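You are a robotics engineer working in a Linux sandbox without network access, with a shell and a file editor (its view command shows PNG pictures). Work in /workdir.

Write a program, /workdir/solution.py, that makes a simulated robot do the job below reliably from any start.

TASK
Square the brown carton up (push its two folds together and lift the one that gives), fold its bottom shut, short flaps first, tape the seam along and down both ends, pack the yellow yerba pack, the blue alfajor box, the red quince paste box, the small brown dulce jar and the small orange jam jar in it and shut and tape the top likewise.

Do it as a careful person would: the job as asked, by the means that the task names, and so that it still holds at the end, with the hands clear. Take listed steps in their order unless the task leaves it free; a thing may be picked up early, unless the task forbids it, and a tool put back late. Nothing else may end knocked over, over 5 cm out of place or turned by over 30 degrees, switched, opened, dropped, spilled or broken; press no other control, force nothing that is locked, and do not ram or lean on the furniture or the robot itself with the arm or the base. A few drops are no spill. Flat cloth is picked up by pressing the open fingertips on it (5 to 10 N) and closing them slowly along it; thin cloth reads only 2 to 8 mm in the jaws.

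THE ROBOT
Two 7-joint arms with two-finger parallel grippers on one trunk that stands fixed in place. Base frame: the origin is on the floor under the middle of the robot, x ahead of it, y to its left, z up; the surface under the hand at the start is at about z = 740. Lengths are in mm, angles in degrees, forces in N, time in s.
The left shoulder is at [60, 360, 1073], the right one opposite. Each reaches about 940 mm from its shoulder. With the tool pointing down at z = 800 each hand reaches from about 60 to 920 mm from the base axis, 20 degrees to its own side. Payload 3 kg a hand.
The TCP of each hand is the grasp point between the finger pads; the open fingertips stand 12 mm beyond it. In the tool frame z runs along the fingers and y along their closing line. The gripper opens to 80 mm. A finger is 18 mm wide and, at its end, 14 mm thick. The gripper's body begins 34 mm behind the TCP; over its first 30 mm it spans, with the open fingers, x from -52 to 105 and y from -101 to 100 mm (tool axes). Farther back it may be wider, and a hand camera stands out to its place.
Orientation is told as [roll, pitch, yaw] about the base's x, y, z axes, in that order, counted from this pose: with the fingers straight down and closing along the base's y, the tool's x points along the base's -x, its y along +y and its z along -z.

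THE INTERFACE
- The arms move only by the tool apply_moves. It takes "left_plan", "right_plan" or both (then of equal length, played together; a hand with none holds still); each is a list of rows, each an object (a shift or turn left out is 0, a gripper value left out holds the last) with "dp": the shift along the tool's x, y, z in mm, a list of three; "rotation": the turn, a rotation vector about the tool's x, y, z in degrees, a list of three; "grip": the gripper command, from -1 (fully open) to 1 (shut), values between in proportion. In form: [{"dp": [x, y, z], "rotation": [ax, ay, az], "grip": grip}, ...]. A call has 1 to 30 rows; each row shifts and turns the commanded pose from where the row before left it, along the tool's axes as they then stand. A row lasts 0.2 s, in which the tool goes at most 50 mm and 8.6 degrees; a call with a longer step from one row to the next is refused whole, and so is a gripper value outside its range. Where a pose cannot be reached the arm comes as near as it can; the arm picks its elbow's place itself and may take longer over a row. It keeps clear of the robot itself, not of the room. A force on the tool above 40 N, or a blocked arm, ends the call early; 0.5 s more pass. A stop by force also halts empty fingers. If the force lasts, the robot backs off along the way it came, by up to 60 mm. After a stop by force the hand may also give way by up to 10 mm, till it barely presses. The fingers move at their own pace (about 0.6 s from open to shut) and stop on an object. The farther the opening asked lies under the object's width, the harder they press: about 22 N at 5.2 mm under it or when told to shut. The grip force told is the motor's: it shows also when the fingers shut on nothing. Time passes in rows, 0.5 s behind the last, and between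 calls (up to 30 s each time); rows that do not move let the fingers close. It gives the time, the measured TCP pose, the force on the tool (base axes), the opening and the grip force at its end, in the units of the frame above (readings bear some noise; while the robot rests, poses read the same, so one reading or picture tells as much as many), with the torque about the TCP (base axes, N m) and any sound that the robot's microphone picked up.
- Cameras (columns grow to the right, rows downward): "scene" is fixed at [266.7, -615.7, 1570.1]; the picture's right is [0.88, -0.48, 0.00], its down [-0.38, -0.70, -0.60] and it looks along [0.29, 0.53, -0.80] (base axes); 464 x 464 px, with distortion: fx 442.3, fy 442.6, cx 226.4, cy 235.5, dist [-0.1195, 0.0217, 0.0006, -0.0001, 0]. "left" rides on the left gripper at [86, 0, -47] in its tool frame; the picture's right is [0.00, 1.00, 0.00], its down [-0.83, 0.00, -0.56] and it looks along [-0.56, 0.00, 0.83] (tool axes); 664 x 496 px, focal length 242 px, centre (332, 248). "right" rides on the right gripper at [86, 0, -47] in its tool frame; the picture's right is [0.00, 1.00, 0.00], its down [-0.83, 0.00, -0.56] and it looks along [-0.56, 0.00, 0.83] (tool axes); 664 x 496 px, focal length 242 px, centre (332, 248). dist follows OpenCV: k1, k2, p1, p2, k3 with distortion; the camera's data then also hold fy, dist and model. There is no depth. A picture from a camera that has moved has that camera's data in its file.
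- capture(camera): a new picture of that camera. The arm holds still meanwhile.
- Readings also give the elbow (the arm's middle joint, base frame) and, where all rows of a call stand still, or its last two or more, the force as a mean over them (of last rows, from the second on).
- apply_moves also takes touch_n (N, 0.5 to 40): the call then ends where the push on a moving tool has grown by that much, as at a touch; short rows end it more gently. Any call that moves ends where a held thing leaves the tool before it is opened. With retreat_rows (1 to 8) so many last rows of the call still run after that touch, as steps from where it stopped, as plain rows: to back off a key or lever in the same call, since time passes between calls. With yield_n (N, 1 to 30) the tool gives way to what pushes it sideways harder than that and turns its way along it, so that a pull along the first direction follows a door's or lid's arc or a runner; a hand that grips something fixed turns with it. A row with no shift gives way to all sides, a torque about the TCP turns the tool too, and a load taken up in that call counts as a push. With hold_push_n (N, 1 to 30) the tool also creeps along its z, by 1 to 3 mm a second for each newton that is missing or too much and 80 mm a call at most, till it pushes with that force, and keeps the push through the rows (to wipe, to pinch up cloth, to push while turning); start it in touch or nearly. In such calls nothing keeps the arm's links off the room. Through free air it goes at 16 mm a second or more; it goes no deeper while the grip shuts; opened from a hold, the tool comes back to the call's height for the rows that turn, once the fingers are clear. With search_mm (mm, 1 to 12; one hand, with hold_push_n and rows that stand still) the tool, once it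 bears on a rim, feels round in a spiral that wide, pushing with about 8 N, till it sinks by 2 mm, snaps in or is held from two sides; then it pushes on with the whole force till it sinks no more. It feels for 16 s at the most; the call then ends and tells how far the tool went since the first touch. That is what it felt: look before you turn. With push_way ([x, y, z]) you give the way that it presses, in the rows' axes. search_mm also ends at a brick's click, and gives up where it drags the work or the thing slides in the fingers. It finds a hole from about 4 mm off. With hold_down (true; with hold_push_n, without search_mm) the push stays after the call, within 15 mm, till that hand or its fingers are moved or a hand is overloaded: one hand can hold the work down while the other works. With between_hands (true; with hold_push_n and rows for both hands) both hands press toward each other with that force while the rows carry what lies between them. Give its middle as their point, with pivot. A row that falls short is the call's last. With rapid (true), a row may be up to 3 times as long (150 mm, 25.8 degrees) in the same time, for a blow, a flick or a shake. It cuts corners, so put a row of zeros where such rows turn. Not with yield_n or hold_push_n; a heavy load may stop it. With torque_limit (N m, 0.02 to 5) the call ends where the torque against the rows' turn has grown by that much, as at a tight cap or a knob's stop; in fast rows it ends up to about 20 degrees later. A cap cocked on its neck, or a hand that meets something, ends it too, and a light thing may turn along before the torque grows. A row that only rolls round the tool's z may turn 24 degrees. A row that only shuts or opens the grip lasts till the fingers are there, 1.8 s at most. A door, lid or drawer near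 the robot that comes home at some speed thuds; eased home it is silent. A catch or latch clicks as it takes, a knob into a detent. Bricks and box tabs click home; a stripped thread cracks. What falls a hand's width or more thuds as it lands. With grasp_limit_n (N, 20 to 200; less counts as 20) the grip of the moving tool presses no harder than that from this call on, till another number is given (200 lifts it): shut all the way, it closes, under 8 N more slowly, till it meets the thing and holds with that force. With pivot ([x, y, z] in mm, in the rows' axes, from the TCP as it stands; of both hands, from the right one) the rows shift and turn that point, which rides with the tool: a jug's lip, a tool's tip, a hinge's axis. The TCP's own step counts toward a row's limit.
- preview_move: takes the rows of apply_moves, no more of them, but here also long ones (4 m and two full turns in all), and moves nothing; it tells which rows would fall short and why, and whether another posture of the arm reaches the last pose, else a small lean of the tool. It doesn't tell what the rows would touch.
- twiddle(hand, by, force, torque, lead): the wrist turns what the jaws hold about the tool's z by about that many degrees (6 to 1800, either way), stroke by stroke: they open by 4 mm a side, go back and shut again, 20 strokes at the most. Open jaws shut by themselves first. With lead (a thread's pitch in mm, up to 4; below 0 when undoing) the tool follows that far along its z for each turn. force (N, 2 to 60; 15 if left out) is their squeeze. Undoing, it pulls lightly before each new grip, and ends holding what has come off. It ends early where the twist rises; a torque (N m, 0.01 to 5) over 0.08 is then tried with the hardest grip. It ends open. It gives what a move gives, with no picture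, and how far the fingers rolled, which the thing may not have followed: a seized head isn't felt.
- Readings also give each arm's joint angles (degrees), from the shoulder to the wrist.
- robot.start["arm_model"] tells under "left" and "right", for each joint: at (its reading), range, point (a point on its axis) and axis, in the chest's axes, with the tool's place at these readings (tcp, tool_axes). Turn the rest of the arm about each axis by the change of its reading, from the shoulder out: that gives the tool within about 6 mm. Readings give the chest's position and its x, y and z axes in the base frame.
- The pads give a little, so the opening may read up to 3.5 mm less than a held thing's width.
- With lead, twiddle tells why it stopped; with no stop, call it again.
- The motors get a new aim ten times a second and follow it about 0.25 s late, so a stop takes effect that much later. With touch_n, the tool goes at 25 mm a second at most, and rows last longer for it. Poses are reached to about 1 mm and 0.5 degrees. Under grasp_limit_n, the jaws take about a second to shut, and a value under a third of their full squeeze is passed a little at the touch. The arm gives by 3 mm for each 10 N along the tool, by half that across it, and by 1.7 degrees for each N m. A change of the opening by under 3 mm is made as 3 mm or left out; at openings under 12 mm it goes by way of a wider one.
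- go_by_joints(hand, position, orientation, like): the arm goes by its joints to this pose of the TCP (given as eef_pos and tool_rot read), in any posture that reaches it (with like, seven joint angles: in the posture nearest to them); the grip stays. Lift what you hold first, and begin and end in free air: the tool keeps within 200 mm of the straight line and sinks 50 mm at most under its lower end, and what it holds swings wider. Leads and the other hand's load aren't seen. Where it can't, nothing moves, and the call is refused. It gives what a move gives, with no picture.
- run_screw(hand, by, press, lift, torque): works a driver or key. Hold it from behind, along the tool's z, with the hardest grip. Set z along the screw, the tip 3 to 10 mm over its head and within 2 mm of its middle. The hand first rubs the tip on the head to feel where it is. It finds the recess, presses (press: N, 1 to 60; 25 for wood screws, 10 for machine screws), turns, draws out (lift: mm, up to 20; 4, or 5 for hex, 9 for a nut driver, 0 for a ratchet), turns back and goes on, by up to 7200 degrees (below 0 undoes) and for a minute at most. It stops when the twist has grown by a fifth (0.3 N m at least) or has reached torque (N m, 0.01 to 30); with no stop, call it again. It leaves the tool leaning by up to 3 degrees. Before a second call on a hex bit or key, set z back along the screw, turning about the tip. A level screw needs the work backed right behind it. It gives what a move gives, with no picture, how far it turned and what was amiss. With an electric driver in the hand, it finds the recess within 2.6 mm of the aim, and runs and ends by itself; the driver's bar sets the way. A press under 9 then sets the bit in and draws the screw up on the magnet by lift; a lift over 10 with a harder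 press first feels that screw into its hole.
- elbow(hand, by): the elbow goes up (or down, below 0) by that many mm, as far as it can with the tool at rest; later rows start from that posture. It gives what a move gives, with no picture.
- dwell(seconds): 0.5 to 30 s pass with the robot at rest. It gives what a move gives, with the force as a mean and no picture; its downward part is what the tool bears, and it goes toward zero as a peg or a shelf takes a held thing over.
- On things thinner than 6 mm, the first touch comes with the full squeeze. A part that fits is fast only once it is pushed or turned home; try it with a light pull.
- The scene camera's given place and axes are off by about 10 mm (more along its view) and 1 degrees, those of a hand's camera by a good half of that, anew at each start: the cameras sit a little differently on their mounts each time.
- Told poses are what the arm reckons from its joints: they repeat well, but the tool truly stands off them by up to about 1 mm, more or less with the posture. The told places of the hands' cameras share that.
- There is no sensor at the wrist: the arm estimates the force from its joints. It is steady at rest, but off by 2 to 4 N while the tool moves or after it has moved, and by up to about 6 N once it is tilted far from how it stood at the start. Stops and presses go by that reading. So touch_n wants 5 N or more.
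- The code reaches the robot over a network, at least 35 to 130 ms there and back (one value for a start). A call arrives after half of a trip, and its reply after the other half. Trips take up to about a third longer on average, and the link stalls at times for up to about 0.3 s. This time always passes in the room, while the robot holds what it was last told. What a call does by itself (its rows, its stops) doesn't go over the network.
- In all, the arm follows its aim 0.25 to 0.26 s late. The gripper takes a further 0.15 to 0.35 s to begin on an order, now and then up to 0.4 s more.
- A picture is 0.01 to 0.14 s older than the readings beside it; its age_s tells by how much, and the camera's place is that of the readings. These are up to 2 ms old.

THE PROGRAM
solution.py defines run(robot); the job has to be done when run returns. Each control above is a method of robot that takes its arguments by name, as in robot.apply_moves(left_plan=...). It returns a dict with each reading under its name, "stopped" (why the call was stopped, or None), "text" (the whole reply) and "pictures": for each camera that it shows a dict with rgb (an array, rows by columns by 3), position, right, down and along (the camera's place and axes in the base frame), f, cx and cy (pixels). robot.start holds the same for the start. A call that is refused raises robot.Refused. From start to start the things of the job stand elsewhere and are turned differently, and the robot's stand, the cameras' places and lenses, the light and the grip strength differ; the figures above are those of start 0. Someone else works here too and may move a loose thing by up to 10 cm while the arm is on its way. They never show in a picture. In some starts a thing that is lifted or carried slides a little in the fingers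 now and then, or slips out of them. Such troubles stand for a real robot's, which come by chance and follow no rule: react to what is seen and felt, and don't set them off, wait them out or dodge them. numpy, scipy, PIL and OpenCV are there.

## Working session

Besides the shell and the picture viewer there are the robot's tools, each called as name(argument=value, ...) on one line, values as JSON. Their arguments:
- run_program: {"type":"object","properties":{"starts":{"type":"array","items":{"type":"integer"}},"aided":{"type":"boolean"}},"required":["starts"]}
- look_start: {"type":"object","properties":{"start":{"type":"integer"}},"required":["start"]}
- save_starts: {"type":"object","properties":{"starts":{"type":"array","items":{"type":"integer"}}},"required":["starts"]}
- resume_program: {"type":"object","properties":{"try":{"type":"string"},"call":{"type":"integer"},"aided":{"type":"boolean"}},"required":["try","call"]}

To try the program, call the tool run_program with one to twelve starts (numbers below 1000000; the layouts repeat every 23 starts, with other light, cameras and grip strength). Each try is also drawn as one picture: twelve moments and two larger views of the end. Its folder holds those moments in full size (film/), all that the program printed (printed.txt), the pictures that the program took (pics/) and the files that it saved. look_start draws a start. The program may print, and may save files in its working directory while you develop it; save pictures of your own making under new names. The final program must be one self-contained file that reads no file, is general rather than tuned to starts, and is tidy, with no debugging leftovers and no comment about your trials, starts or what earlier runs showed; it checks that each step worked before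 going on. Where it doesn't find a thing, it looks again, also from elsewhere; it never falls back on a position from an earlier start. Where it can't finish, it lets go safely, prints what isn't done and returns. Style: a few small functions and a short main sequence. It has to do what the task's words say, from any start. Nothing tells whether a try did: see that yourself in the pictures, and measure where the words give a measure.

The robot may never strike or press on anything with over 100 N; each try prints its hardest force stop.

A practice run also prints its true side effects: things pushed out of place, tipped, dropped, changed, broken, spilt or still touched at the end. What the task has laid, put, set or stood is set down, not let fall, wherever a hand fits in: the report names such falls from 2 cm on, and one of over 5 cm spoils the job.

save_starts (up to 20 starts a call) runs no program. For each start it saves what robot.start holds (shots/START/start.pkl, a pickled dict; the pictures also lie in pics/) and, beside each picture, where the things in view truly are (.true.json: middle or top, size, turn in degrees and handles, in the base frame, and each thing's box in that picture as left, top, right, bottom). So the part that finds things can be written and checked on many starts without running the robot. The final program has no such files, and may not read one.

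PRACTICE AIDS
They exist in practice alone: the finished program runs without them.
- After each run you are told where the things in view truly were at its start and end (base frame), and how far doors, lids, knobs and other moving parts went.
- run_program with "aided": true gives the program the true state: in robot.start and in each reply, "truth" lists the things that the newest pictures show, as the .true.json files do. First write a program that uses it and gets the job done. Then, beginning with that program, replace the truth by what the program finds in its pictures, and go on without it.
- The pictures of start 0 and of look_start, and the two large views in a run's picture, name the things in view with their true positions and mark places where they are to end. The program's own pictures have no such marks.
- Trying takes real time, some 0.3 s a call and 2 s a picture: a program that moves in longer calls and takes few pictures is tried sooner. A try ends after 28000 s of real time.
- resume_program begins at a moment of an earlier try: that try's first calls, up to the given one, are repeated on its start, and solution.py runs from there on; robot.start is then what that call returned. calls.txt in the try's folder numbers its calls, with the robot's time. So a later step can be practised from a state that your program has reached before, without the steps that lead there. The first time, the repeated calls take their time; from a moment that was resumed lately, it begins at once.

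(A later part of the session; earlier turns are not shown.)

```bash
cd /workdir/dev/src; cat b_cam.py c_things.py
```

```text
# ---------------------------------------------------------------- pictures

TABLE = 740.0
UNSEEN = 0.4                        # the likeness given to what a picture does not show
# hue, saturation and least brightness, once the table's colour is balanced
COLOURS = {'card': (25, 39, 0.39, 1.1, 0.12), 'red': (-15, 14, 0.35, 1.1, 0.12),
           'orange': (16, 28, 0.55, 1.1, 0.38), 'yellow': (41, 75, 0.45, 1.1, 0.12), 'green': (72, 160, 0.1, 0.6, 0.08),
           'blue': (185, 240, 0.14, 1.1, 0.1), 'white': (-999, 999, -1, 0.225, 0.45), 'pale': (20, 90, -1, 0.6, 0.35)}


def box(xs, ys, zs):
    return np.array([(x, y, z) for x in xs for y in ys for z in zs], float)


def drum(x, y, radius, zs):
    return np.array([(x + radius * cos(a), y + radius * sin(a), z) for a in range(0, 360, 15) for z in zs])


def pick(image, spots, outside=UNSEEN):
    """The image's values at these pixel positions."""
    flat = spots.reshape(-1, 2).astype(np.float32)
    rows = np.resize(flat, (len(flat) // 1000 + 1, 1000, 2))
    values = cv2.remap(image, rows, None, cv2.INTER_LINEAR, borderValue=outside)
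    return values.reshape(-1, *image.shape[2:])[:len(flat)].reshape(spots.shape[:-1] + image.shape[2:])


class Camera:
    """What is known about a hand camera: the error of its mount and its colour balance."""

    def __init__(self):
        self.mount, self.gain = np.eye(4), np.ones(3)


class View:
    """A picture from a hand camera."""

    def __init__(self, camera, picture):
        self.camera, self.rgb = camera, np.asarray(picture['rgb'], np.uint8)
        self.focal, self.centre = picture['f'], np.array([picture['cx'], picture['cy']]) - 0.5
        self.told = shift(*picture['position'])
        self.told[:3, :3] = np.column_stack([picture['right'], picture['down'], picture['along']])
        self.smooth = cv2.GaussianBlur(self.rgb.astype(np.float32) / 255, (0, 0), 0.8)
        self.robot = self.hidden = np.zeros(self.rgb.shape[:2], np.uint8)

    @property
    def pose(self):
        return self.told @ self.camera.mount

    def project(self, points):
        pose = self.pose
        p = (points - pose[:3, 3]) @ pose[:3, :3]
        return self.centre + self.focal * p[..., :2] / np.maximum(p[..., 2:], 5)

    def cover(self, parts):
        """The pixels that these convex parts cover."""
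        mask = np.zeros_like(self.hidden)
        for points in parts:
            cv2.fillConvexPoly(mask, cv2.convexHull((8 * self.project(points)).clip(-1e5, 1e5).astype(np.int32)), 1, shift=3)
        return mask

    def mask_robot(self, parts, spheres):
        self.robot = self.hidden = self.cover(parts)
        for (*centre, radius), depth in zip(spheres, apply(inv(self.pose), spheres[:, :3])[:, 2]):
            if depth > 1.2 * radius:
                size = self.focal * radius * norm(centre - self.pose[:3, 3]) / depth ** 2
                cv2.circle(self.robot, self.project(np.array(centre)).astype(int).tolist(), int(size), 1, -1)

    def likeness(self, colour):
        """How much each pixel has this colour, from 0 to 1."""
        hue, saturation, value = cv2.split(cv2.cvtColor(self.smooth * self.camera.gain.astype(np.float32), cv2.COLOR_RGB2HSV))
        hue, (h0, h1, s0, s1, v0) = wrap(hue - 120) + 120, COLOURS[colour]
        margin = np.minimum.reduce([(hue - h0) / 4, (h1 - hue) / 4, (saturation - s0) / 0.06, (s1 - saturation) / 0.06,
                                    (value - v0) / 0.08])
        return np.where(self.hidden, UNSEEN, np.clip(0.5 + margin, 0, 1)).astype(np.float32)

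    def features(self):
        keys, codes = cv2.SIFT_create(1500, contrastThreshold=0.015, enable_precise_upscale=True).detectAndCompute(
            cv2.cvtColor(self.rgb, cv2.COLOR_RGB2GRAY), 1 - self.hidden)
        spots = (np.array([k.pt for k in keys]) - self.centre) / self.focal
        return np.column_stack([spots, np.ones(len(spots))]), np.sqrt(codes / codes.sum(1, keepdims=True))


def ray_miss(a, rays_a, b, rays_b):
    """By how much (about pixels) the rays of two cameras miss each other."""
    between = inv(a) @ b
    essential = np.cross(between[:3, 3], between[:3, :3].T).T
    line_a, line_b = rays_b @ essential.T, rays_a @ essential
    return 240 * dot(rays_a, line_a) / np.hypot(norm(line_a[..., :2]), norm(line_b[..., :2]))


def calibrate(views, cameras):
    """Finds how the cameras really sit, from spots that the views share, and balances their colours on the table."""
    def residuals(x):
        for camera, error in zip(cameras, x.reshape(-1, 6)):
            camera.mount = shift(*error[:3]) @ spin(error[3:] / 10)
        return np.concatenate([ray_miss(a.pose, p, b.pose, q) for a, p, b, q in matches] + [x / 15])

    found, x = [view.features() for view in views], np.zeros(6 * len(cameras))
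    for gate, scale in ((14, 2), (4, 0.7), (1.5, 0.4)):
        matches = []
        for i, j in zip(*np.triu_indices(len(views), 1)):
            (p, codes_p), (q, codes_q) = found[i], found[j]
            unlike = np.sqrt(np.maximum(2 - 2 * codes_p @ codes_q.T, 0))
            unlike[np.abs(ray_miss(views[i].pose, p[:, None], views[j].pose, q[None])) > gate] = 2
            best, (first, second) = unlike.argmin(1), np.partition(unlike, 1, 1)[:, :2].T
            good = (first < 0.45) & (first < 0.75 * second) & (unlike.argmin(0)[best] == np.arange(len(p)))
            matches.append((views[i], p[good], views[j], q[best[good]]))
        x = least_squares(residuals, x, loss='cauchy', f_scale=scale).x
    residuals(x)
    top = box(range(300, 1000, 10), range(-750, 350, 10), [TABLE])
    for camera in cameras:
        rgb = np.vstack([pick(view.smooth, view.project(top), 0) for view in views if view.camera is camera])
        rgb = rgb[(rgb.min(1) > 0.25) & (rgb.max(1) < 0.94)]
        tint = rgb / rgb[:, 1:2]
        camera.gain = [1.1, 1, 0.8] / np.median(tint[(np.abs(tint - [1.1, 1, 0.8]) < 0.1).all(1)], 0)


def search(views, maps, parts, starts):
    """The place (x, y, yaw) near one of the starts where the parts cover most of their colour, and their rims least."""
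    def merit(places):
        turned = (points[:, 0] + 1j * points[:, 1]) * np.exp(1j * np.radians(places[..., 2:]))
        turned += places[..., :1] + 1j * places[..., 1:2]
        placed = np.stack(np.broadcast_arrays(turned.real, turned.imag, points[:, 2] + TABLE), -1)
        return sum(pick(likeness, view.project(placed)) for view, likeness in zip(views, maps)) @ weights

    rng, inner, outer = np.random.default_rng(0), [], []
    for points in parts:
        middle, (a, b) = points.mean(0), rng.choice(points, (2, 120 // len(parts)))
        inner += list(middle + 0.9 * (a + (b - a) * rng.random((len(a), 1)) - middle))
        upper = points[points[:, 2] >= middle[2]]
        outer += list(upper + 9 * unit((upper - middle) * [1, 1, 0]))
    points = np.array(inner + outer)
    weights = np.array([1 / len(inner)] * len(inner) + [-0.3 / len(outer)] * len(outer))
    best = starts[np.argsort(-merit(starts))[:24]]
    for size in 0.7 ** np.arange(9):
        trials = best[:, None] + size * rng.normal(0, (25, 25, 15), (len(best), 24, 3)) * (np.arange(24) > 0)[:, None]
        best = trials[np.arange(len(best)), merit(trials).argmax(1)]
    return best[merit(best).argmax()]


def outline(view, likeness, parts, reach):
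    """Spots along the parts' outline: their two corners, share and normal, and where the picture has that edge."""
    rows, first = [], 0
    for points in parts:
        uv = view.project(points)
        hull = cv2.convexHull(uv.astype(np.float32), returnPoints=False).ravel()
        for i, j in zip(hull, np.roll(hull, -1)):
            n = min(int(norm(uv[j] - uv[i]) / 5) + 1, 40)
            rows += [(first + i, first + j, (k + 0.5) / n) for k in range(n) if norm(uv[j] - uv[i]) > 0.5]
        first += len(points)
    (i, j), share, corners = np.array(rows)[:, :2].T.astype(int), np.array(rows)[:, 2:], np.vstack(parts)
    spots = view.project(corners[i] + (corners[j] - corners[i]) * share)
    normal = unit(view.project(corners[j]) - view.project(corners[i]))[:, ::-1] * [1, -1]
    steps = np.arange(-reach - 2, reach + 2.1, 0.25)
    line = spots[:, None] + steps[:, None] * normal[:, None]
    free = (pick(view.cover(parts), spots + 3 * normal, 1) == 0) & (pick(view.hidden, line, 1).max(1) == 0)
    colour, rgb = pick(likeness, line), pick(view.smooth, line)
    drop = colour[:, :-16] - colour[:, 16:]
    best = (drop * norm(rgb[:, 11:-5] - rgb[:, 5:-11])).argmax(1)
    offset = np.where(drop[np.arange(len(best)), best] > 0.35, steps[best + 8], np.nan)
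    return [a[free] for a in (i, j, share, normal, dot(spots, normal) + offset)]


def fit(views, maps, model, state):
    """Fits a model's place (x, y, yaw) and shape to its outline. Also gives the share of the outline that agrees."""
    def parts(x): return [apply(place(*x[:2], TABLE, x[2]), points) for points in model(*x[3:])]

    def misses(x):
        corners = np.vstack(parts(x))
        return np.concatenate([dot(view.project(corners[i] + (corners[j] - corners[i]) * share), normal) - edge
                               for view, (i, j, share, normal, edge) in zip(views, outlines)])

    for reach, scale in ((12, 3), (8, 1.5), (4, 0.8), (3, 0.6)):
        outlines, start = [outline(view, likeness, parts(state), reach) for view, likeness in zip(views, maps)], state
        state = least_squares(lambda x: np.append(np.nan_to_num(misses(x)), (x - start) / 8), start, loss='cauchy', f_scale=scale).x
    return state, (np.abs(misses(state)) < 2).sum() / max(len(misses(state)), 30)


def unfold(views, maps, model, pose, shape):
    """The angles of a model's hinged parts at which it covers most of its colour."""
    def merit(angles):
        parts = [apply(pose, points) for points in model(*angles)]
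        return sum((likeness[view.cover(parts) > 0] - 0.5).sum() for view, likeness in zip(views, maps))

    for k in range(len(shape)):
        trials = [np.array(shape) + change * np.eye(len(shape))[k] for change in range(-120, 121, 10)]
        shape = max(trials, key=lambda angles: merit(angles) - 3 * abs(angles[k] - shape[k]))
    return shape


def locate(views, colour, model, guess, shape, area=None, turn=90):
    """Finds a thing near the guessed pose or, given an area's (x, y), anywhere: pose, shape and how well it fits."""
    maps, parts, rng = [view.likeness(colour) for view in views], model(*shape), np.random.default_rng(0)
    if area is None:
        starts = [*guess[:2, 3], heading(guess)] + rng.normal(0, (20, 20, 8), (200, 3))
    else:
        middle = np.vstack(parts).mean(0)
        chance = sum(pick(likeness, view.project(np.insert(area, 2, TABLE + middle[2], 1))) for view, likeness in zip(views, maps))
        yaws = heading(guess) + rng.uniform(-turn, turn, 2500)
        spots = rng.choice(area, 2500, p=chance.astype(float) ** 6 / (chance.astype(float) ** 6).sum())
        starts = np.column_stack([spots - np.outer(cos(yaws), middle[:2]) - np.outer(sin(yaws), [-middle[1], middle[0]]), yaws])
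    trials = [search(views, maps, parts, starts)] + [[*guess[:2, 3], heading(guess)]] * (area is None)
    state, quality = max((fit(views, maps, model, np.append(trial, shape)) for trial in trials), key=lambda found: found[1])
    if len(shape) and quality < 0.8:
        shape = unfold(views, maps, model, place(*state[:2], TABLE, state[2]), state[3:])
        state, quality = max((state, quality), fit(views, maps, model, np.append(state[:3], shape)), key=lambda found: found[1])
    return place(*state[:2], TABLE, state[2]), state[3:], quality


# ---------------------------------------------------------------- the things, as convex parts above the table

GOODS = {'yerba pack': ('yellow', 115, 55, 60), 'alfajor box': ('blue', 110, 52, 52), 'quince box': ('red', 75, 32, 45),
         'dulce jar': ('white', 51, 51, 68), 'jam jar': ('orange', 51, 51, 68)}
TRAY_FLOOR = 5
BOTTOM_UP, UPRIGHT = 181, 101       # the height of the walls' upper edge


def tube_parts(angle):
    """The carton on a long wall, opened by the angle; y points to the fold that stays down, x to the top flaps."""
    def walls(half, inset):
        rise = shift(0, -160 * cos(angle), 160 * sin(angle))
        frames = ((shift(0, 120, 3.5) @ rx(180), 240), (shift(0, -120, 3.5) @ rx(180 - angle), 160),
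                  (rise @ shift(0, -120, 3.5), 240), (rise @ shift(0, 120, 3.5) @ rx(-angle), 160))
        return np.vstack([apply(frame, box((-half, half), (inset, length - inset), (0, 3.5))) for frame, length in frames])
    return [walls(130.5, 3), walls(50.5, 0)]


def standing(height):
    """The standing carton, x along it, by how far its upper flaps are folded in: left, right, far and near."""
    def ring(long, short, zs):
        return np.vstack([box((-long, long), (-83.3, 83.3), zs), box((-123, 123), (-short, short), zs)])

    def parts(*angles):
        hinges = ((0, 81.75, 117.5, 0.5), (180, 81.75, 117.5, 0.5), (-90, 122, 77, -3), (90, 122, 77, -3))
        return [np.vstack([ring(119.5, 80, (height - UPRIGHT, height)), ring(113, 76, [0])])] + [
            apply(rz(yaw) @ shift(0, out, height + up) @ rx(angle), box((-half, half), (-1.75, 1.75), (0, 81)))
            for (yaw, out, half, up), angle in zip(hinges, angles)]
    return parts


class Thing:
    """Something on the table: its colour, the parts that have it, the boxes to keep clear of, and its last known place."""

    def __init__(self, name, colour, model, boxes=None, shape=(), turn=90):
        self.name, self.colour, self.model, self.fixed, self.shape, self.turn = name, colour, model, boxes, shape, turn
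        self.pose, self.on_table = None, False

    def boxes(self):
        corners = np.vstack(self.model(*self.shape))
        local = self.fixed or [(np.eye(4), *zip(corners.min(0), corners.max(0)))]
        return [(self.pose @ frame, *spans) for frame, *spans in local]

    def middle(self):
        return np.mean([apply(frame, box(*spans)) for frame, *spans in self.boxes()], (0, 1))


def good(name):
    colour, length, width, height = GOODS[name]
    top, half = TRAY_FLOOR + height, np.array([[-length, length], [-width, width]]) / 2
    if length > width:
        shown = box(*half - [-0.7, 0.7], (TRAY_FLOOR + 1, top - 1))
    else:
        shown = drum(0, 0, width / 2 - 1, (top - (4 if colour == 'white' else 28), top - 2.5))
    return Thing(name, colour, lambda: [shown], [(np.eye(4), *half, (0, top))])


def inventory():
    return [Thing('carton', 'card', tube_parts, shape=(2,), turn=50),
            Thing('leaflet', 'white', lambda: [apply(ry(36), box((0, 2), (-210, 210), (0, 328)))],
                  [(ry(36), (0, 60), (-210, 210), (0, 328))], turn=20),
            Thing('tape gun', 'red', lambda: [box((-152, -23.8), (-27, -7), (16, 44)), drum(36.3, 9.3, 38, (53.4, 53.9))],
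                  [(np.eye(4), (-153, -20), (-30, -4), (0, 45)), (np.eye(4), (-19, 89), (-45, 63), (0, 58)),
                   (np.eye(4), (80, 153), (-63, 10), (0, 58))]),
            *map(good, GOODS),
            Thing('tray', 'green', lambda: [np.vstack([drum(x, y, 15, (0, 12)) for x in (-85, 85) for y in (-135, 135)])])]
```

```bash
cd /workdir/dev/src; cat d_scene.py e_plans.py
```

```text
# ---------------------------------------------------------------- knowing where things are

# places of the left and the right camera for looking round: x, y, z, yaw and pitch of the hand
LOOKOUTS = [((400, 200, 1250, 0, 15), (400, -300, 1250, 0, 15)), ((580, 20, 1200, 70, 0), (560, -600, 1200, 90, 10)),
            ((580, 200, 1170, 0, 15), (500, -600, 1170, 0, 15)), ((600, 400, 1200, -90, 10), (540, -130, 1200, -70, 0)),
            ((520, 100, 1180, -40, -10), (520, -400, 1180, 10, -12)), ((380, 180, 1130, -30, -10), (380, -330, 1130, 20, -10))]


class Scene:
    """The robot's idea of the table and of what is on it."""

    def __init__(self, rig):
        self.rig, self.cameras = rig, {hand: Camera() for hand in HANDS}
        self.things = {thing.name: thing for thing in inventory()}
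        self.carton, self.gun = self.things['carton'], self.things['tape gun']
        self.edge, self.top = 250, TABLE + 220      # until it is surveyed, the table counts as full
        self.held = {}                              # hand: the thing, where the hand took it, and its width

    def others(self, *left_out):
        return [thing for thing in self.things.values() if thing.on_table and thing not in left_out]

    def blocks(self, *left_out, table=True):
        top = [block(np.eye(4), (self.edge, 1400), (-1100, 600), (600, self.top))]
        return top * table + [block(*extent) for thing in self.others(*left_out) for extent in thing.boxes()]

    def look(self, hand):
        rig, other = self.rig, HANDS[hand == 'left']
        view = View(self.cameras[hand], rig.robot.capture(camera=hand)['pictures'][hand])
        gap = rig.opening[hand] / 2
        own = [np.vstack([box((-11, 11), side * (gap + np.array([-3, 17])), [14]),
                          box((-13, 15), side * (gap + np.array([-3, 30])), [-38])]) for side in (-1, 1)]
        centres, radii = balls(other, rig.q[other][None], rig.load[other])
        view.mask_robot([apply(rig.pose[hand], points) for points in own + [box((-20, 0), (-100, 100), (-36, -34))]],
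                        np.column_stack([centres[0], radii + 6]))
        return view

    def look_round(self):
        views = []
        for places in LOOKOUTS:
            poses = [place(x, y, z, yaw) @ ry(pitch) @ DOWN @ shift(-86, 0, 47) for x, y, z, yaw, pitch in places]
            for hand, pose in zip(HANDS, poses):
                self.rig.travel(hand, [pose], self.blocks())
            views += [self.look(hand) for hand in HANDS]
        return views

    def survey(self):
        self.rig.grip(HANDS, 80)
        views = self.look_round()
        calibrate(views, list(self.cameras.values()))
        lines = box(range(120, 600, 2), range(-700, 300, 20), [TABLE]).reshape(240, -1, 3)
        pale = sum(pick(view.likeness('pale'), view.project(lines)) for view in views).mean(1)
        self.edge = 126 + 2 * int(np.argmax(pale[6:] - pale[:-6]))
        for thing in self.things.values():
            self.find(thing, views)
        self.top = TABLE

    def watch(self, thing, hands=HANDS, turn=0):
        """Pictures of a thing from above and from the side of each hand."""
        x, y, z = thing.middle()
        wide, height = thing is self.carton, max(2 * z - TABLE + 90, TABLE + 320)
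        for hand in hands:
            yaw = {'left': -110, 'right': 70}[hand] * wide + turn
            poses = [place(x, y, height, yaw + aside) @ shift(-60 - 170 * wide - back) @ ry(-15 * wide) @ DOWN
                     for back in (0, 100) for aside in (0, 20, -20, 40, -40, 60, -60)]
            self.rig.grip([hand], 80)
            self.rig.travel(hand, [next((p for p in poses if best_chain(hand, [p], self.blocks())[0] > 12), poses[0])], self.blocks())
        return [self.look(hand) for hand in hands]

    def spot(self, thing, views, anywhere):
        """Fits a thing to the views, leaving out what other things hide."""
        for view in views:
            def distance(item): return norm(item.middle() - view.pose[:3, 3])
            screens = [other for other in self.others(thing) if other.middle()[2] > TABLE + 12
                       and (anywhere or distance(other) < distance(thing))]
            view.hidden = view.robot | view.cover([apply(frame, box(*spans)) for other in screens for frame, *spans in other.boxes()])
        area = box(range(self.edge - 20, self.edge + 780, 6), range(-950, 450, 6), [0])[:, :2] if anywhere else None
        return locate(views, thing.colour, thing.model, np.eye(4) if thing.pose is None else thing.pose, thing.shape, area, thing.turn)

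    def find(self, thing, views=None, hands=HANDS):
        """Brings a thing's place and shape up to date, looking again from elsewhere if need be. Returns the views."""
        for attempt in range(4):
            if attempt or not views:
                views = self.look_round() if thing.pose is None or attempt == 3 else self.watch(thing, hands, (0, 30, -30)[attempt])
            found = [] if thing.pose is None else [self.spot(thing, views, False)]
            if not found or found[0][2] < 0.6:
                found.append(self.spot(thing, views, True))
            pose, shape, quality = max(found, key=lambda result: result[2])
            if quality > (0.25 if thing.name == 'leaflet' else 0.45):
                thing.pose, thing.shape, thing.on_table = pose, shape, True
                return views
        raise Trouble(f'the {thing.name} is not to be found')

    def expect(self, pose=None, model=None, shape=None):
        """Looks for the carton as a step should have left it. Returns the views."""
        carton = self.carton
        before = carton.pose, carton.model, carton.shape
        carton.pose, carton.model, carton.shape = (old if new is None else new for old, new in zip(before, (pose, model, shape)))
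        try:
            return self.find(carton)
        except Trouble:
            carton.pose, carton.model, carton.shape = before
            raise

    def approach(self, strokes, opening, *touched):
        """Takes the hands round everything to where the strokes begin."""
        for hand, poses in joined(strokes).items():
            if opening is not None:
                self.rig.grip([hand], opening)
            self.rig.travel(hand, poses, self.blocks(), self.blocks(*touched))

    def reach(self, strokes, opening):
        """Approaches the carton, and makes sure that it has not been moved meanwhile."""
        carton, seen = self.carton, self.carton.pose
        self.approach(strokes, opening, carton)
        views = [self.look(hand) for hand in HANDS]
        pose, _, quality = self.spot(carton, views, False)
        if quality < 0.4:
            pose, _, quality = self.spot(carton, views, True)
        if quality > 0.4 and apart(pose, seen) > 12:
            self.find(carton)
            require(apart(carton.pose, seen) < 8, 'the carton has been moved')
            self.approach(strokes, opening, carton)

    def choose_site(self, places, costs, tasks, spheres, slide=None):
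        """The best of the places (x, y, yaw) for tasks made in the carton's frame: clear of all things, and in reach."""
        def margins(site):
            if slide is not None:
                gaps = [least_gap(swept([blend(self.carton.pose, site, f)], slide), things) for f in np.linspace(0, 1, 9)]
                yield 30 + 3 * (min(gaps) - min(gaps[0], 10))
            for k, (hand, poses) in enumerate(list(ways)):
                ways.insert(0, ways.pop(k))
                yield 1.5 * best_chain(hand, [site @ pose for pose in poses], everything)[0] + 3

        things, everything = self.blocks(self.carton, table=False) + BODY[1:], self.blocks(self.carton)
        ways = [way for strokes in tasks for way in joined(strokes).items()]
        spheres = np.vstack([spheres] + [swept(poses, HAND_BALLS) for _, poses in ways])
        sites = [place(x, y, TABLE, yaw) for x, y, yaw in places]
        hopes = np.array([min(least_gap(swept([site], spheres), things), 30) for site in sites]) - costs
        best, chosen = -999, None
        for k in np.argsort(-hopes):
            value = hopes[k]
            for margin in margins(sites[k]) if value > best else ():
                value = min(value, margin - costs[k])
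                if value <= best:
                    break
            if value > best:
                best, chosen = value, sites[k]
        return chosen


# ---------------------------------------------------------------- strokes, mostly in the carton's frame

def skin(parts):
    """Balls without size all over convex parts."""
    points = [a + (b - a) * f for corners in parts for a in corners[::2] for b in corners[1::2] for f in np.linspace(0, 1, 9)]
    return np.insert(np.unique(np.round(np.array(points) / 10) * 10, axis=0), 3, 0, 1)


def drag_strokes(start, end):
    """The open right fingertips press on the flat carton and draw it along."""
    way = [blend(start, end, f) @ shift(0, -80, 16.5) @ DOWN for f in np.linspace(0, 1, 5)]
    return [(25, {'right': [raised(way[0], 90), raised(way[0], 20)]}), (4, {'right': way[:1]}), (12, {'right': way[1:]}),
            (40, {'right': [raised(way[-1], 90)]})]


def slid(angle):
    return 60 * (1 - cos(min(angle, 90)))


def stop_pose(angle, gap=0, up=0):
    """The edges of both left fingertips against the fold that stays on the table."""
    lean = max(3, angle - 58)
    return shift(0, 120 - slid(angle) + gap, 1.9 + 22 * sin(lean) + up) @ rx(-lean) @ rz(-90) @ DOWN @ shift(9, 0, -12)


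def straddle(angle, gap=0, up=0):
    """The outer finger of the open right hand behind the fold that rises, the inner one over the wall next to it."""
    press = np.interp(angle, (45, 75, 90, 110, 150), (0.5, 3, 5, 4, -1))
    height = 160 * sin(max(angle, 2)) + 3.5 - press + up
    return shift(0, -120 - slid(angle) - 160 * cos(angle) - gap, height) @ rx(8) @ DOWN @ shift(0, 40, -12)


def squaring_strokes(start):
    """Both folds are pushed together and one is lifted; then the right hand takes it past square, so that it stays."""
    def both(*stations): return {'left': [stop_pose(*s) for s in stations], 'right': [straddle(*s) for s in stations]}
    push = [(a, np.interp(a, (0, 2, 6, 15, 30, 60), (-1, -7, -8, -5, -3, 0))) for a in (0, 2, 6, 15, 30, 45, 60, 75, 85, 93)]
    return at(shift(0, slid(start)), [
        (25, both((start, 12, 100), (start, 12, 14))), (5, both((start, 12), *(s for s in push if s[0] >= start))),
        (20, {'left': [stop_pose(93, 25, 25), stop_pose(80, 70, 130), stop_pose(70, 150, 230)]}),
        (6, {'right': [straddle(a) for a in (100, 110, 122)]}), (2.5, {'right': [straddle(a) for a in (127, 132)]}),
        (8, {'right': [straddle(a, 0, 2.5) for a in (120, 110, 100, 90)] + [straddle(80, 0, 8), straddle(75, 10, 12)]}),
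        (40, {'right': [straddle(75, 10, 110)]})])


def turning_strokes(start, end, size, contact, roll, turn):
    """The fingertips of both hands clamp a box of this size, turn it about y, and set it down."""
    def clamp(*stations):
        frames = [blend(start, end, f) @ shift(*apply(shift(0, 0, z) @ ry(turn * f), (0, 0, contact))) for f, z, _ in stations]
        return pair(frames, [shift(0, size[1] / 2 + gap + 9 * abs(sin(lean))) @ ry(roll + turn * f) @ rx(lean - 90) @ rz(90)
                             @ DOWN @ shift(0, 0, -12) for f, _, gap in stations for lean in [14 * cos(roll + turn * f)]])
    first, top, last = size[2] / 2, np.hypot(size[0], size[2]) / 2 + 15, size[0 if turn == 90 else 2] / 2
    near, away = clamp((0, first, 22)), clamp((1, last - 1, 22))
    return [(40, {hand: [raised(near[hand][0], 130), *near[hand]] for hand in HANDS}), (8, clamp((0, first, 6))),
            (3, clamp((0, first, -4.5))), (15, clamp((0, top, -4.5))),
            (20, clamp(*((f, top, -4.5) for f in np.linspace(0, 1, 13)), (1, last + 8, -4.5))),
            (3, clamp((1, last - 1, -4.5))), (6, away), (40, {hand: [raised(away[hand][0], 130)] for hand in HANDS})]


def standing_up_strokes(tube, angle, end):
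    return turning_strokes(tube @ shift(0, -115 * cos(angle) / sin(angle)), end @ rz(-90), (260, 247, 167), 32, -45, 90)


def flipping_strokes():
    return turning_strokes(np.eye(4), np.eye(4), (247, 167, 184), 25, -180, 180)


def sliding_strokes(start, end, height, camera):
    """The left hand pinches a standing long flap and slides the carton along."""
    way = [blend(start, end, f) @ shift(0, 81.75, height + 62) @ rz(camera) @ DOWN for f in np.linspace(0, 1, 9)]
    return [(20, {'left': [raised(way[0], 70), way[0]]}), (15, {'left': way[1:]}), (30, {'left': [raised(way[-1], 70)]})]


def on_flap(half, hinge, r, angle, across=0):
    """A point on the outside of the flap that is hinged at y = half and folded in by the angle."""
    return shift(across, half, hinge) @ rx(angle) @ shift(0, 2, r) @ rx(-angle)


def end_push(r, angle, lean, camera, height, across):
    """The inner finger of the open hand on a short flap; y points to that end, and the camera to x = camera."""
    return on_flap(121.5, height - 2, r, angle, across) @ rx(-lean) @ shift(0, 50, 11) @ rz(90 + 90 * camera) @ DOWN


def bridge(angle):
    """The outer finger of the open hand on a short top flap, the other one reaching over the middle."""
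    return on_flap(121.5, UPRIGHT - 2, 70 + max(angle, 0) / 30, angle, -50) @ shift(0, -41 - angle / 15) @ ry(6) @ DOWN @ shift(8, 0, -11)


def side_push(r, angle, height, lean):
    """Both fingertips on the left long flap."""
    edge = np.interp(angle, (30, 90), (9, -7))
    return on_flap(81.75, height + 2, r, angle) @ rx(-lean) @ rz(-90) @ DOWN @ shift(edge, 0, -11)


def bottom_ends_strokes():
    """The short bottom flaps go far in, so that they stay down by themselves."""
    way = [end_push(*s, 1, BOTTOM_UP, -10) for s in ((60, -30, 30), (55, 0, 30), (55, 30, 30), (48, 50, 30), (48, 70, 30),
                                                     (48, 90, 30), (45, 120, 30), (42, 130, 25), (38, 140, 20), (35, 150, 15))]
    return [(25, pair(rz(-90), [raised(way[0], 110), way[0]])), (6, pair(rz(-90), way[1:])),
            (10, pair(rz(-90), way[-2:4:-1] + [shift(0, 30, 110) @ way[3]]))]


def bottom_sides_strokes():
    way = [side_push(r, a, BOTTOM_UP, 30) for r, a in ((60, -30), (55, 0), (55, 30), (52, 60), (48, 80), (48, 91))]
    return [(25, pair(np.eye(4), [raised(way[0], 90), way[0]])), (7, pair(np.eye(4), way[1:])),
            (12, pair(np.eye(4), way[-2:1:-1] + [shift(0, 50, 90) @ way[2]]))]


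def spreading_strokes():
    """Fingertips inside the long top flaps bend them outwards."""
    def inside(angle):
        return shift(0, 81.75, UPRIGHT + 2) @ rx(-angle) @ shift(0, -2, 58) @ rx(angle - 8) @ rz(-90) @ DOWN @ shift(-9, 0, -12)
    return [(20, pair(np.eye(4), [shift(0, 80, 90) @ inside(-12), raised(inside(-12), 50), inside(-12)])),
            (7, pair(np.eye(4), [inside(a) for a in np.linspace(0, 68, 6)])),
            (15, pair(np.eye(4), [inside(34), inside(5), raised(inside(5), 90)]))]


def top_ends_strokes():
    """The left hand folds the far short flap and comes down on the near one, which the right hand folds and leaves."""
    stations = ((-18, -18, 66, -8), (0, 0, 66, -8), (20, 20, 64, -3), (40, 40, 60, 2), (40, 70, 52, 8), (40, 97, 45, 12),
                (65, 97, 45, 12), (88, 97, 45, 12))
    plan = {'left': [rz(-90) @ bridge(far) for far, *_ in stations],
            'right': [rz(90) @ end_push(r, near, lean, -1, UPRIGHT, -12) for _, near, r, lean in stations]}
    return [(20, {hand: [raised(poses[0], 70), poses[0]] for hand, poses in plan.items()}), (7, part(plan, 1)),
            (10, {'right': [shift(*d) @ plan['right'][-1] for d in ((-10, -5, 30), (-20, -55, 75), (-20, -150, 115))]})]


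def top_sides_strokes():
    """The right long flap takes the short ones over from the left hand, which then folds the other long flap.

    The fingertips rub down the flaps as they push, which keeps the carton from sliding away.
    """
    def pushes(lean, *stations): return [side_push(r, angle, UPRIGHT, lean) for r, angle in stations]
    def back(lean): return pushes(lean, (48, 70), (48, 50), (48, 30)) + [shift(0, 60, 100) @ side_push(58, 20, UPRIGHT, lean)]
    fold = (72, -50), (75, -30), (72, -10), (66, 10), (61, 30), (58, 45), (54, 70), (48, 89)
    right, left, held = [rz(180) @ pose for pose in pushes(42, *fold)], pushes(25, *fold), rz(-90) @ bridge(88)
    return [(25, {'right': [shift(0, -20, 90) @ right[0], right[0]]}), (8, {'right': right[1:6]}),
            (12, {'left': [shift(0, 10, 50) @ held, shift(0, 80, 130) @ held, raised(left[0], 90)]}), (8, {'right': right[6:]}),
            (8, {'left': left}), (12, {'left': back(25), 'right': [rz(180) @ pose for pose in back(42)]})]


# the hand leans so that the handle lies against its camera; the roll's weight would turn the gun in the fingers otherwise
GUN_GRASP = shift(-38, -17, 29) @ ry(-19) @ DOWN
GUN_BALLS = np.array([(-138, -17, 29, 20), (-100, -17, 29, 20), (35, 9, 29, 60), (95, -20, 29, 42), (135, -42, 29, 36)], float)


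def taping_strokes(height, press=0, longer=0):
    """The gun's roller goes up the far end, along the seam and down the near end, where the blade cuts the tape.

    On the ends the aim goes ever deeper, because the handle gives way in the fingers.
    """
    def gun(*stations):
        return {'right': [shift(x, 0, height + 3.75 + z) @ ry(90 - tilt) @ rx(90) @ shift(-141.5 - longer, 50.5, -29) @ GUN_GRASP
                          for x, z, tilt in stations]}
    return [(20, gun((150, 40, 0), (150, -42, 0))), (6, gun((126 - press, -42, 0), (118 - press, -6, 0))),
            (5, gun((118, 5, 0), (117, 21, 0), (108, 21, 0))), (1.5, gun((108, 2, 0))),
            (8, gun((102, 9.5, 0), (40, 9.5, 0))), (10, gun((-90, 8.5, 30), (-112, 5, 55))),
            (5, gun((-124, 5, 62), (-140, 3, 65), (-138, -8, 65))),
            (6, gun((-122, -12, 65), (-114, -40, 65))), (4, gun((-113, -42, 45))),
            (10, gun((-165, -40, 42), (-175, 30, 42)))]


def holding_strokes(height):
    """The open left fingertips hold both long flaps down: first ahead of the gun and then, having let it by, behind it."""
    def over(*stations): return {'left': [shift(x, y, height + z) @ DOWN for x, y, z in stations]}
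    return [(25, over((-80, 0, 100), (-80, 0, 70))), (8, over((-80, 0, 7.75))),
            (20, over((-80, 0, 55), (-80, 0, 100), (-60, 190, 110))),
            (25, over((60, 190, 110), (60, 0, 70), (60, 0, 30))), (8, over((60, 0, 7.75))), (20, over((60, 0, 100)))]


# where each good is let down (x, tilt); how it may be held (y, pitch, side); how the shut fingers then shove it
# (x, z, tilt), and how far they open to press it against the end
BOX_HOLDS = ((-8, 12, -1), (-8, 12, 1), (0, 25, -1), (0, 25, 1))
PACKING = {'yerba pack': ((-38, -22), BOX_HOLDS, ((0, 46, 0), (-12, 46, -8)), 80),
           'alfajor box': ((24, 10), BOX_HOLDS, ((-24, 52, -10), (14, 46, 0)), 70),
           'quince box': ((-24, -10), BOX_HOLDS, ((10, 41, 0), (-12, 41, 0)), 0),
           'dulce jar': ((15, 0), ((30, 25, -1), (-30, -5, 1)), (), 0),
           'jam jar': ((15, 0), ((-30, -5, -1), (30, 25, 1)), (), 0)}
GRIP_DEPTH = 5


def slot(x, z, tilt, y, pitch, side):
    """The left hand in the carton, closing along it, with its camera to the side and the fingers swung to x by the tilt."""
    return shift(x, y * side, z) @ ry(-tilt) @ rz(-90 * side) @ ry(pitch) @ DOWN


def packing_strokes(name, hold):
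    (x, tilt), (_, _, width, height) = PACKING[name][0], GOODS[name]
    z = 3.5 + (height - GRIP_DEPTH) * cos(tilt) + width / 2 * abs(sin(tilt))
    return [(20, {'left': [slot(0, 290, 0, *hold), slot(0, 120, 0, *hold), slot(x, z + 14, tilt, *hold)]}),
            (3, {'left': [slot(x, z - 4, tilt, *hold)]}), (15, {'left': [slot(x / 2, height + 40, 0, *hold)]}),
            (30, {'left': [slot(0, 120, 0, *hold), slot(0, 270, 0, 0, 18, hold[2])]})]


def shoving_strokes(name, side):
    behind, against = PACKING[name][2]
    way = [slot(*station, -8, 12, side) for station in ((behind[0], GOODS[name][3] + 30, behind[2]), behind, against)]
    return [(10, {'left': way[:2]}), (5, {'left': way[2:]})]
```

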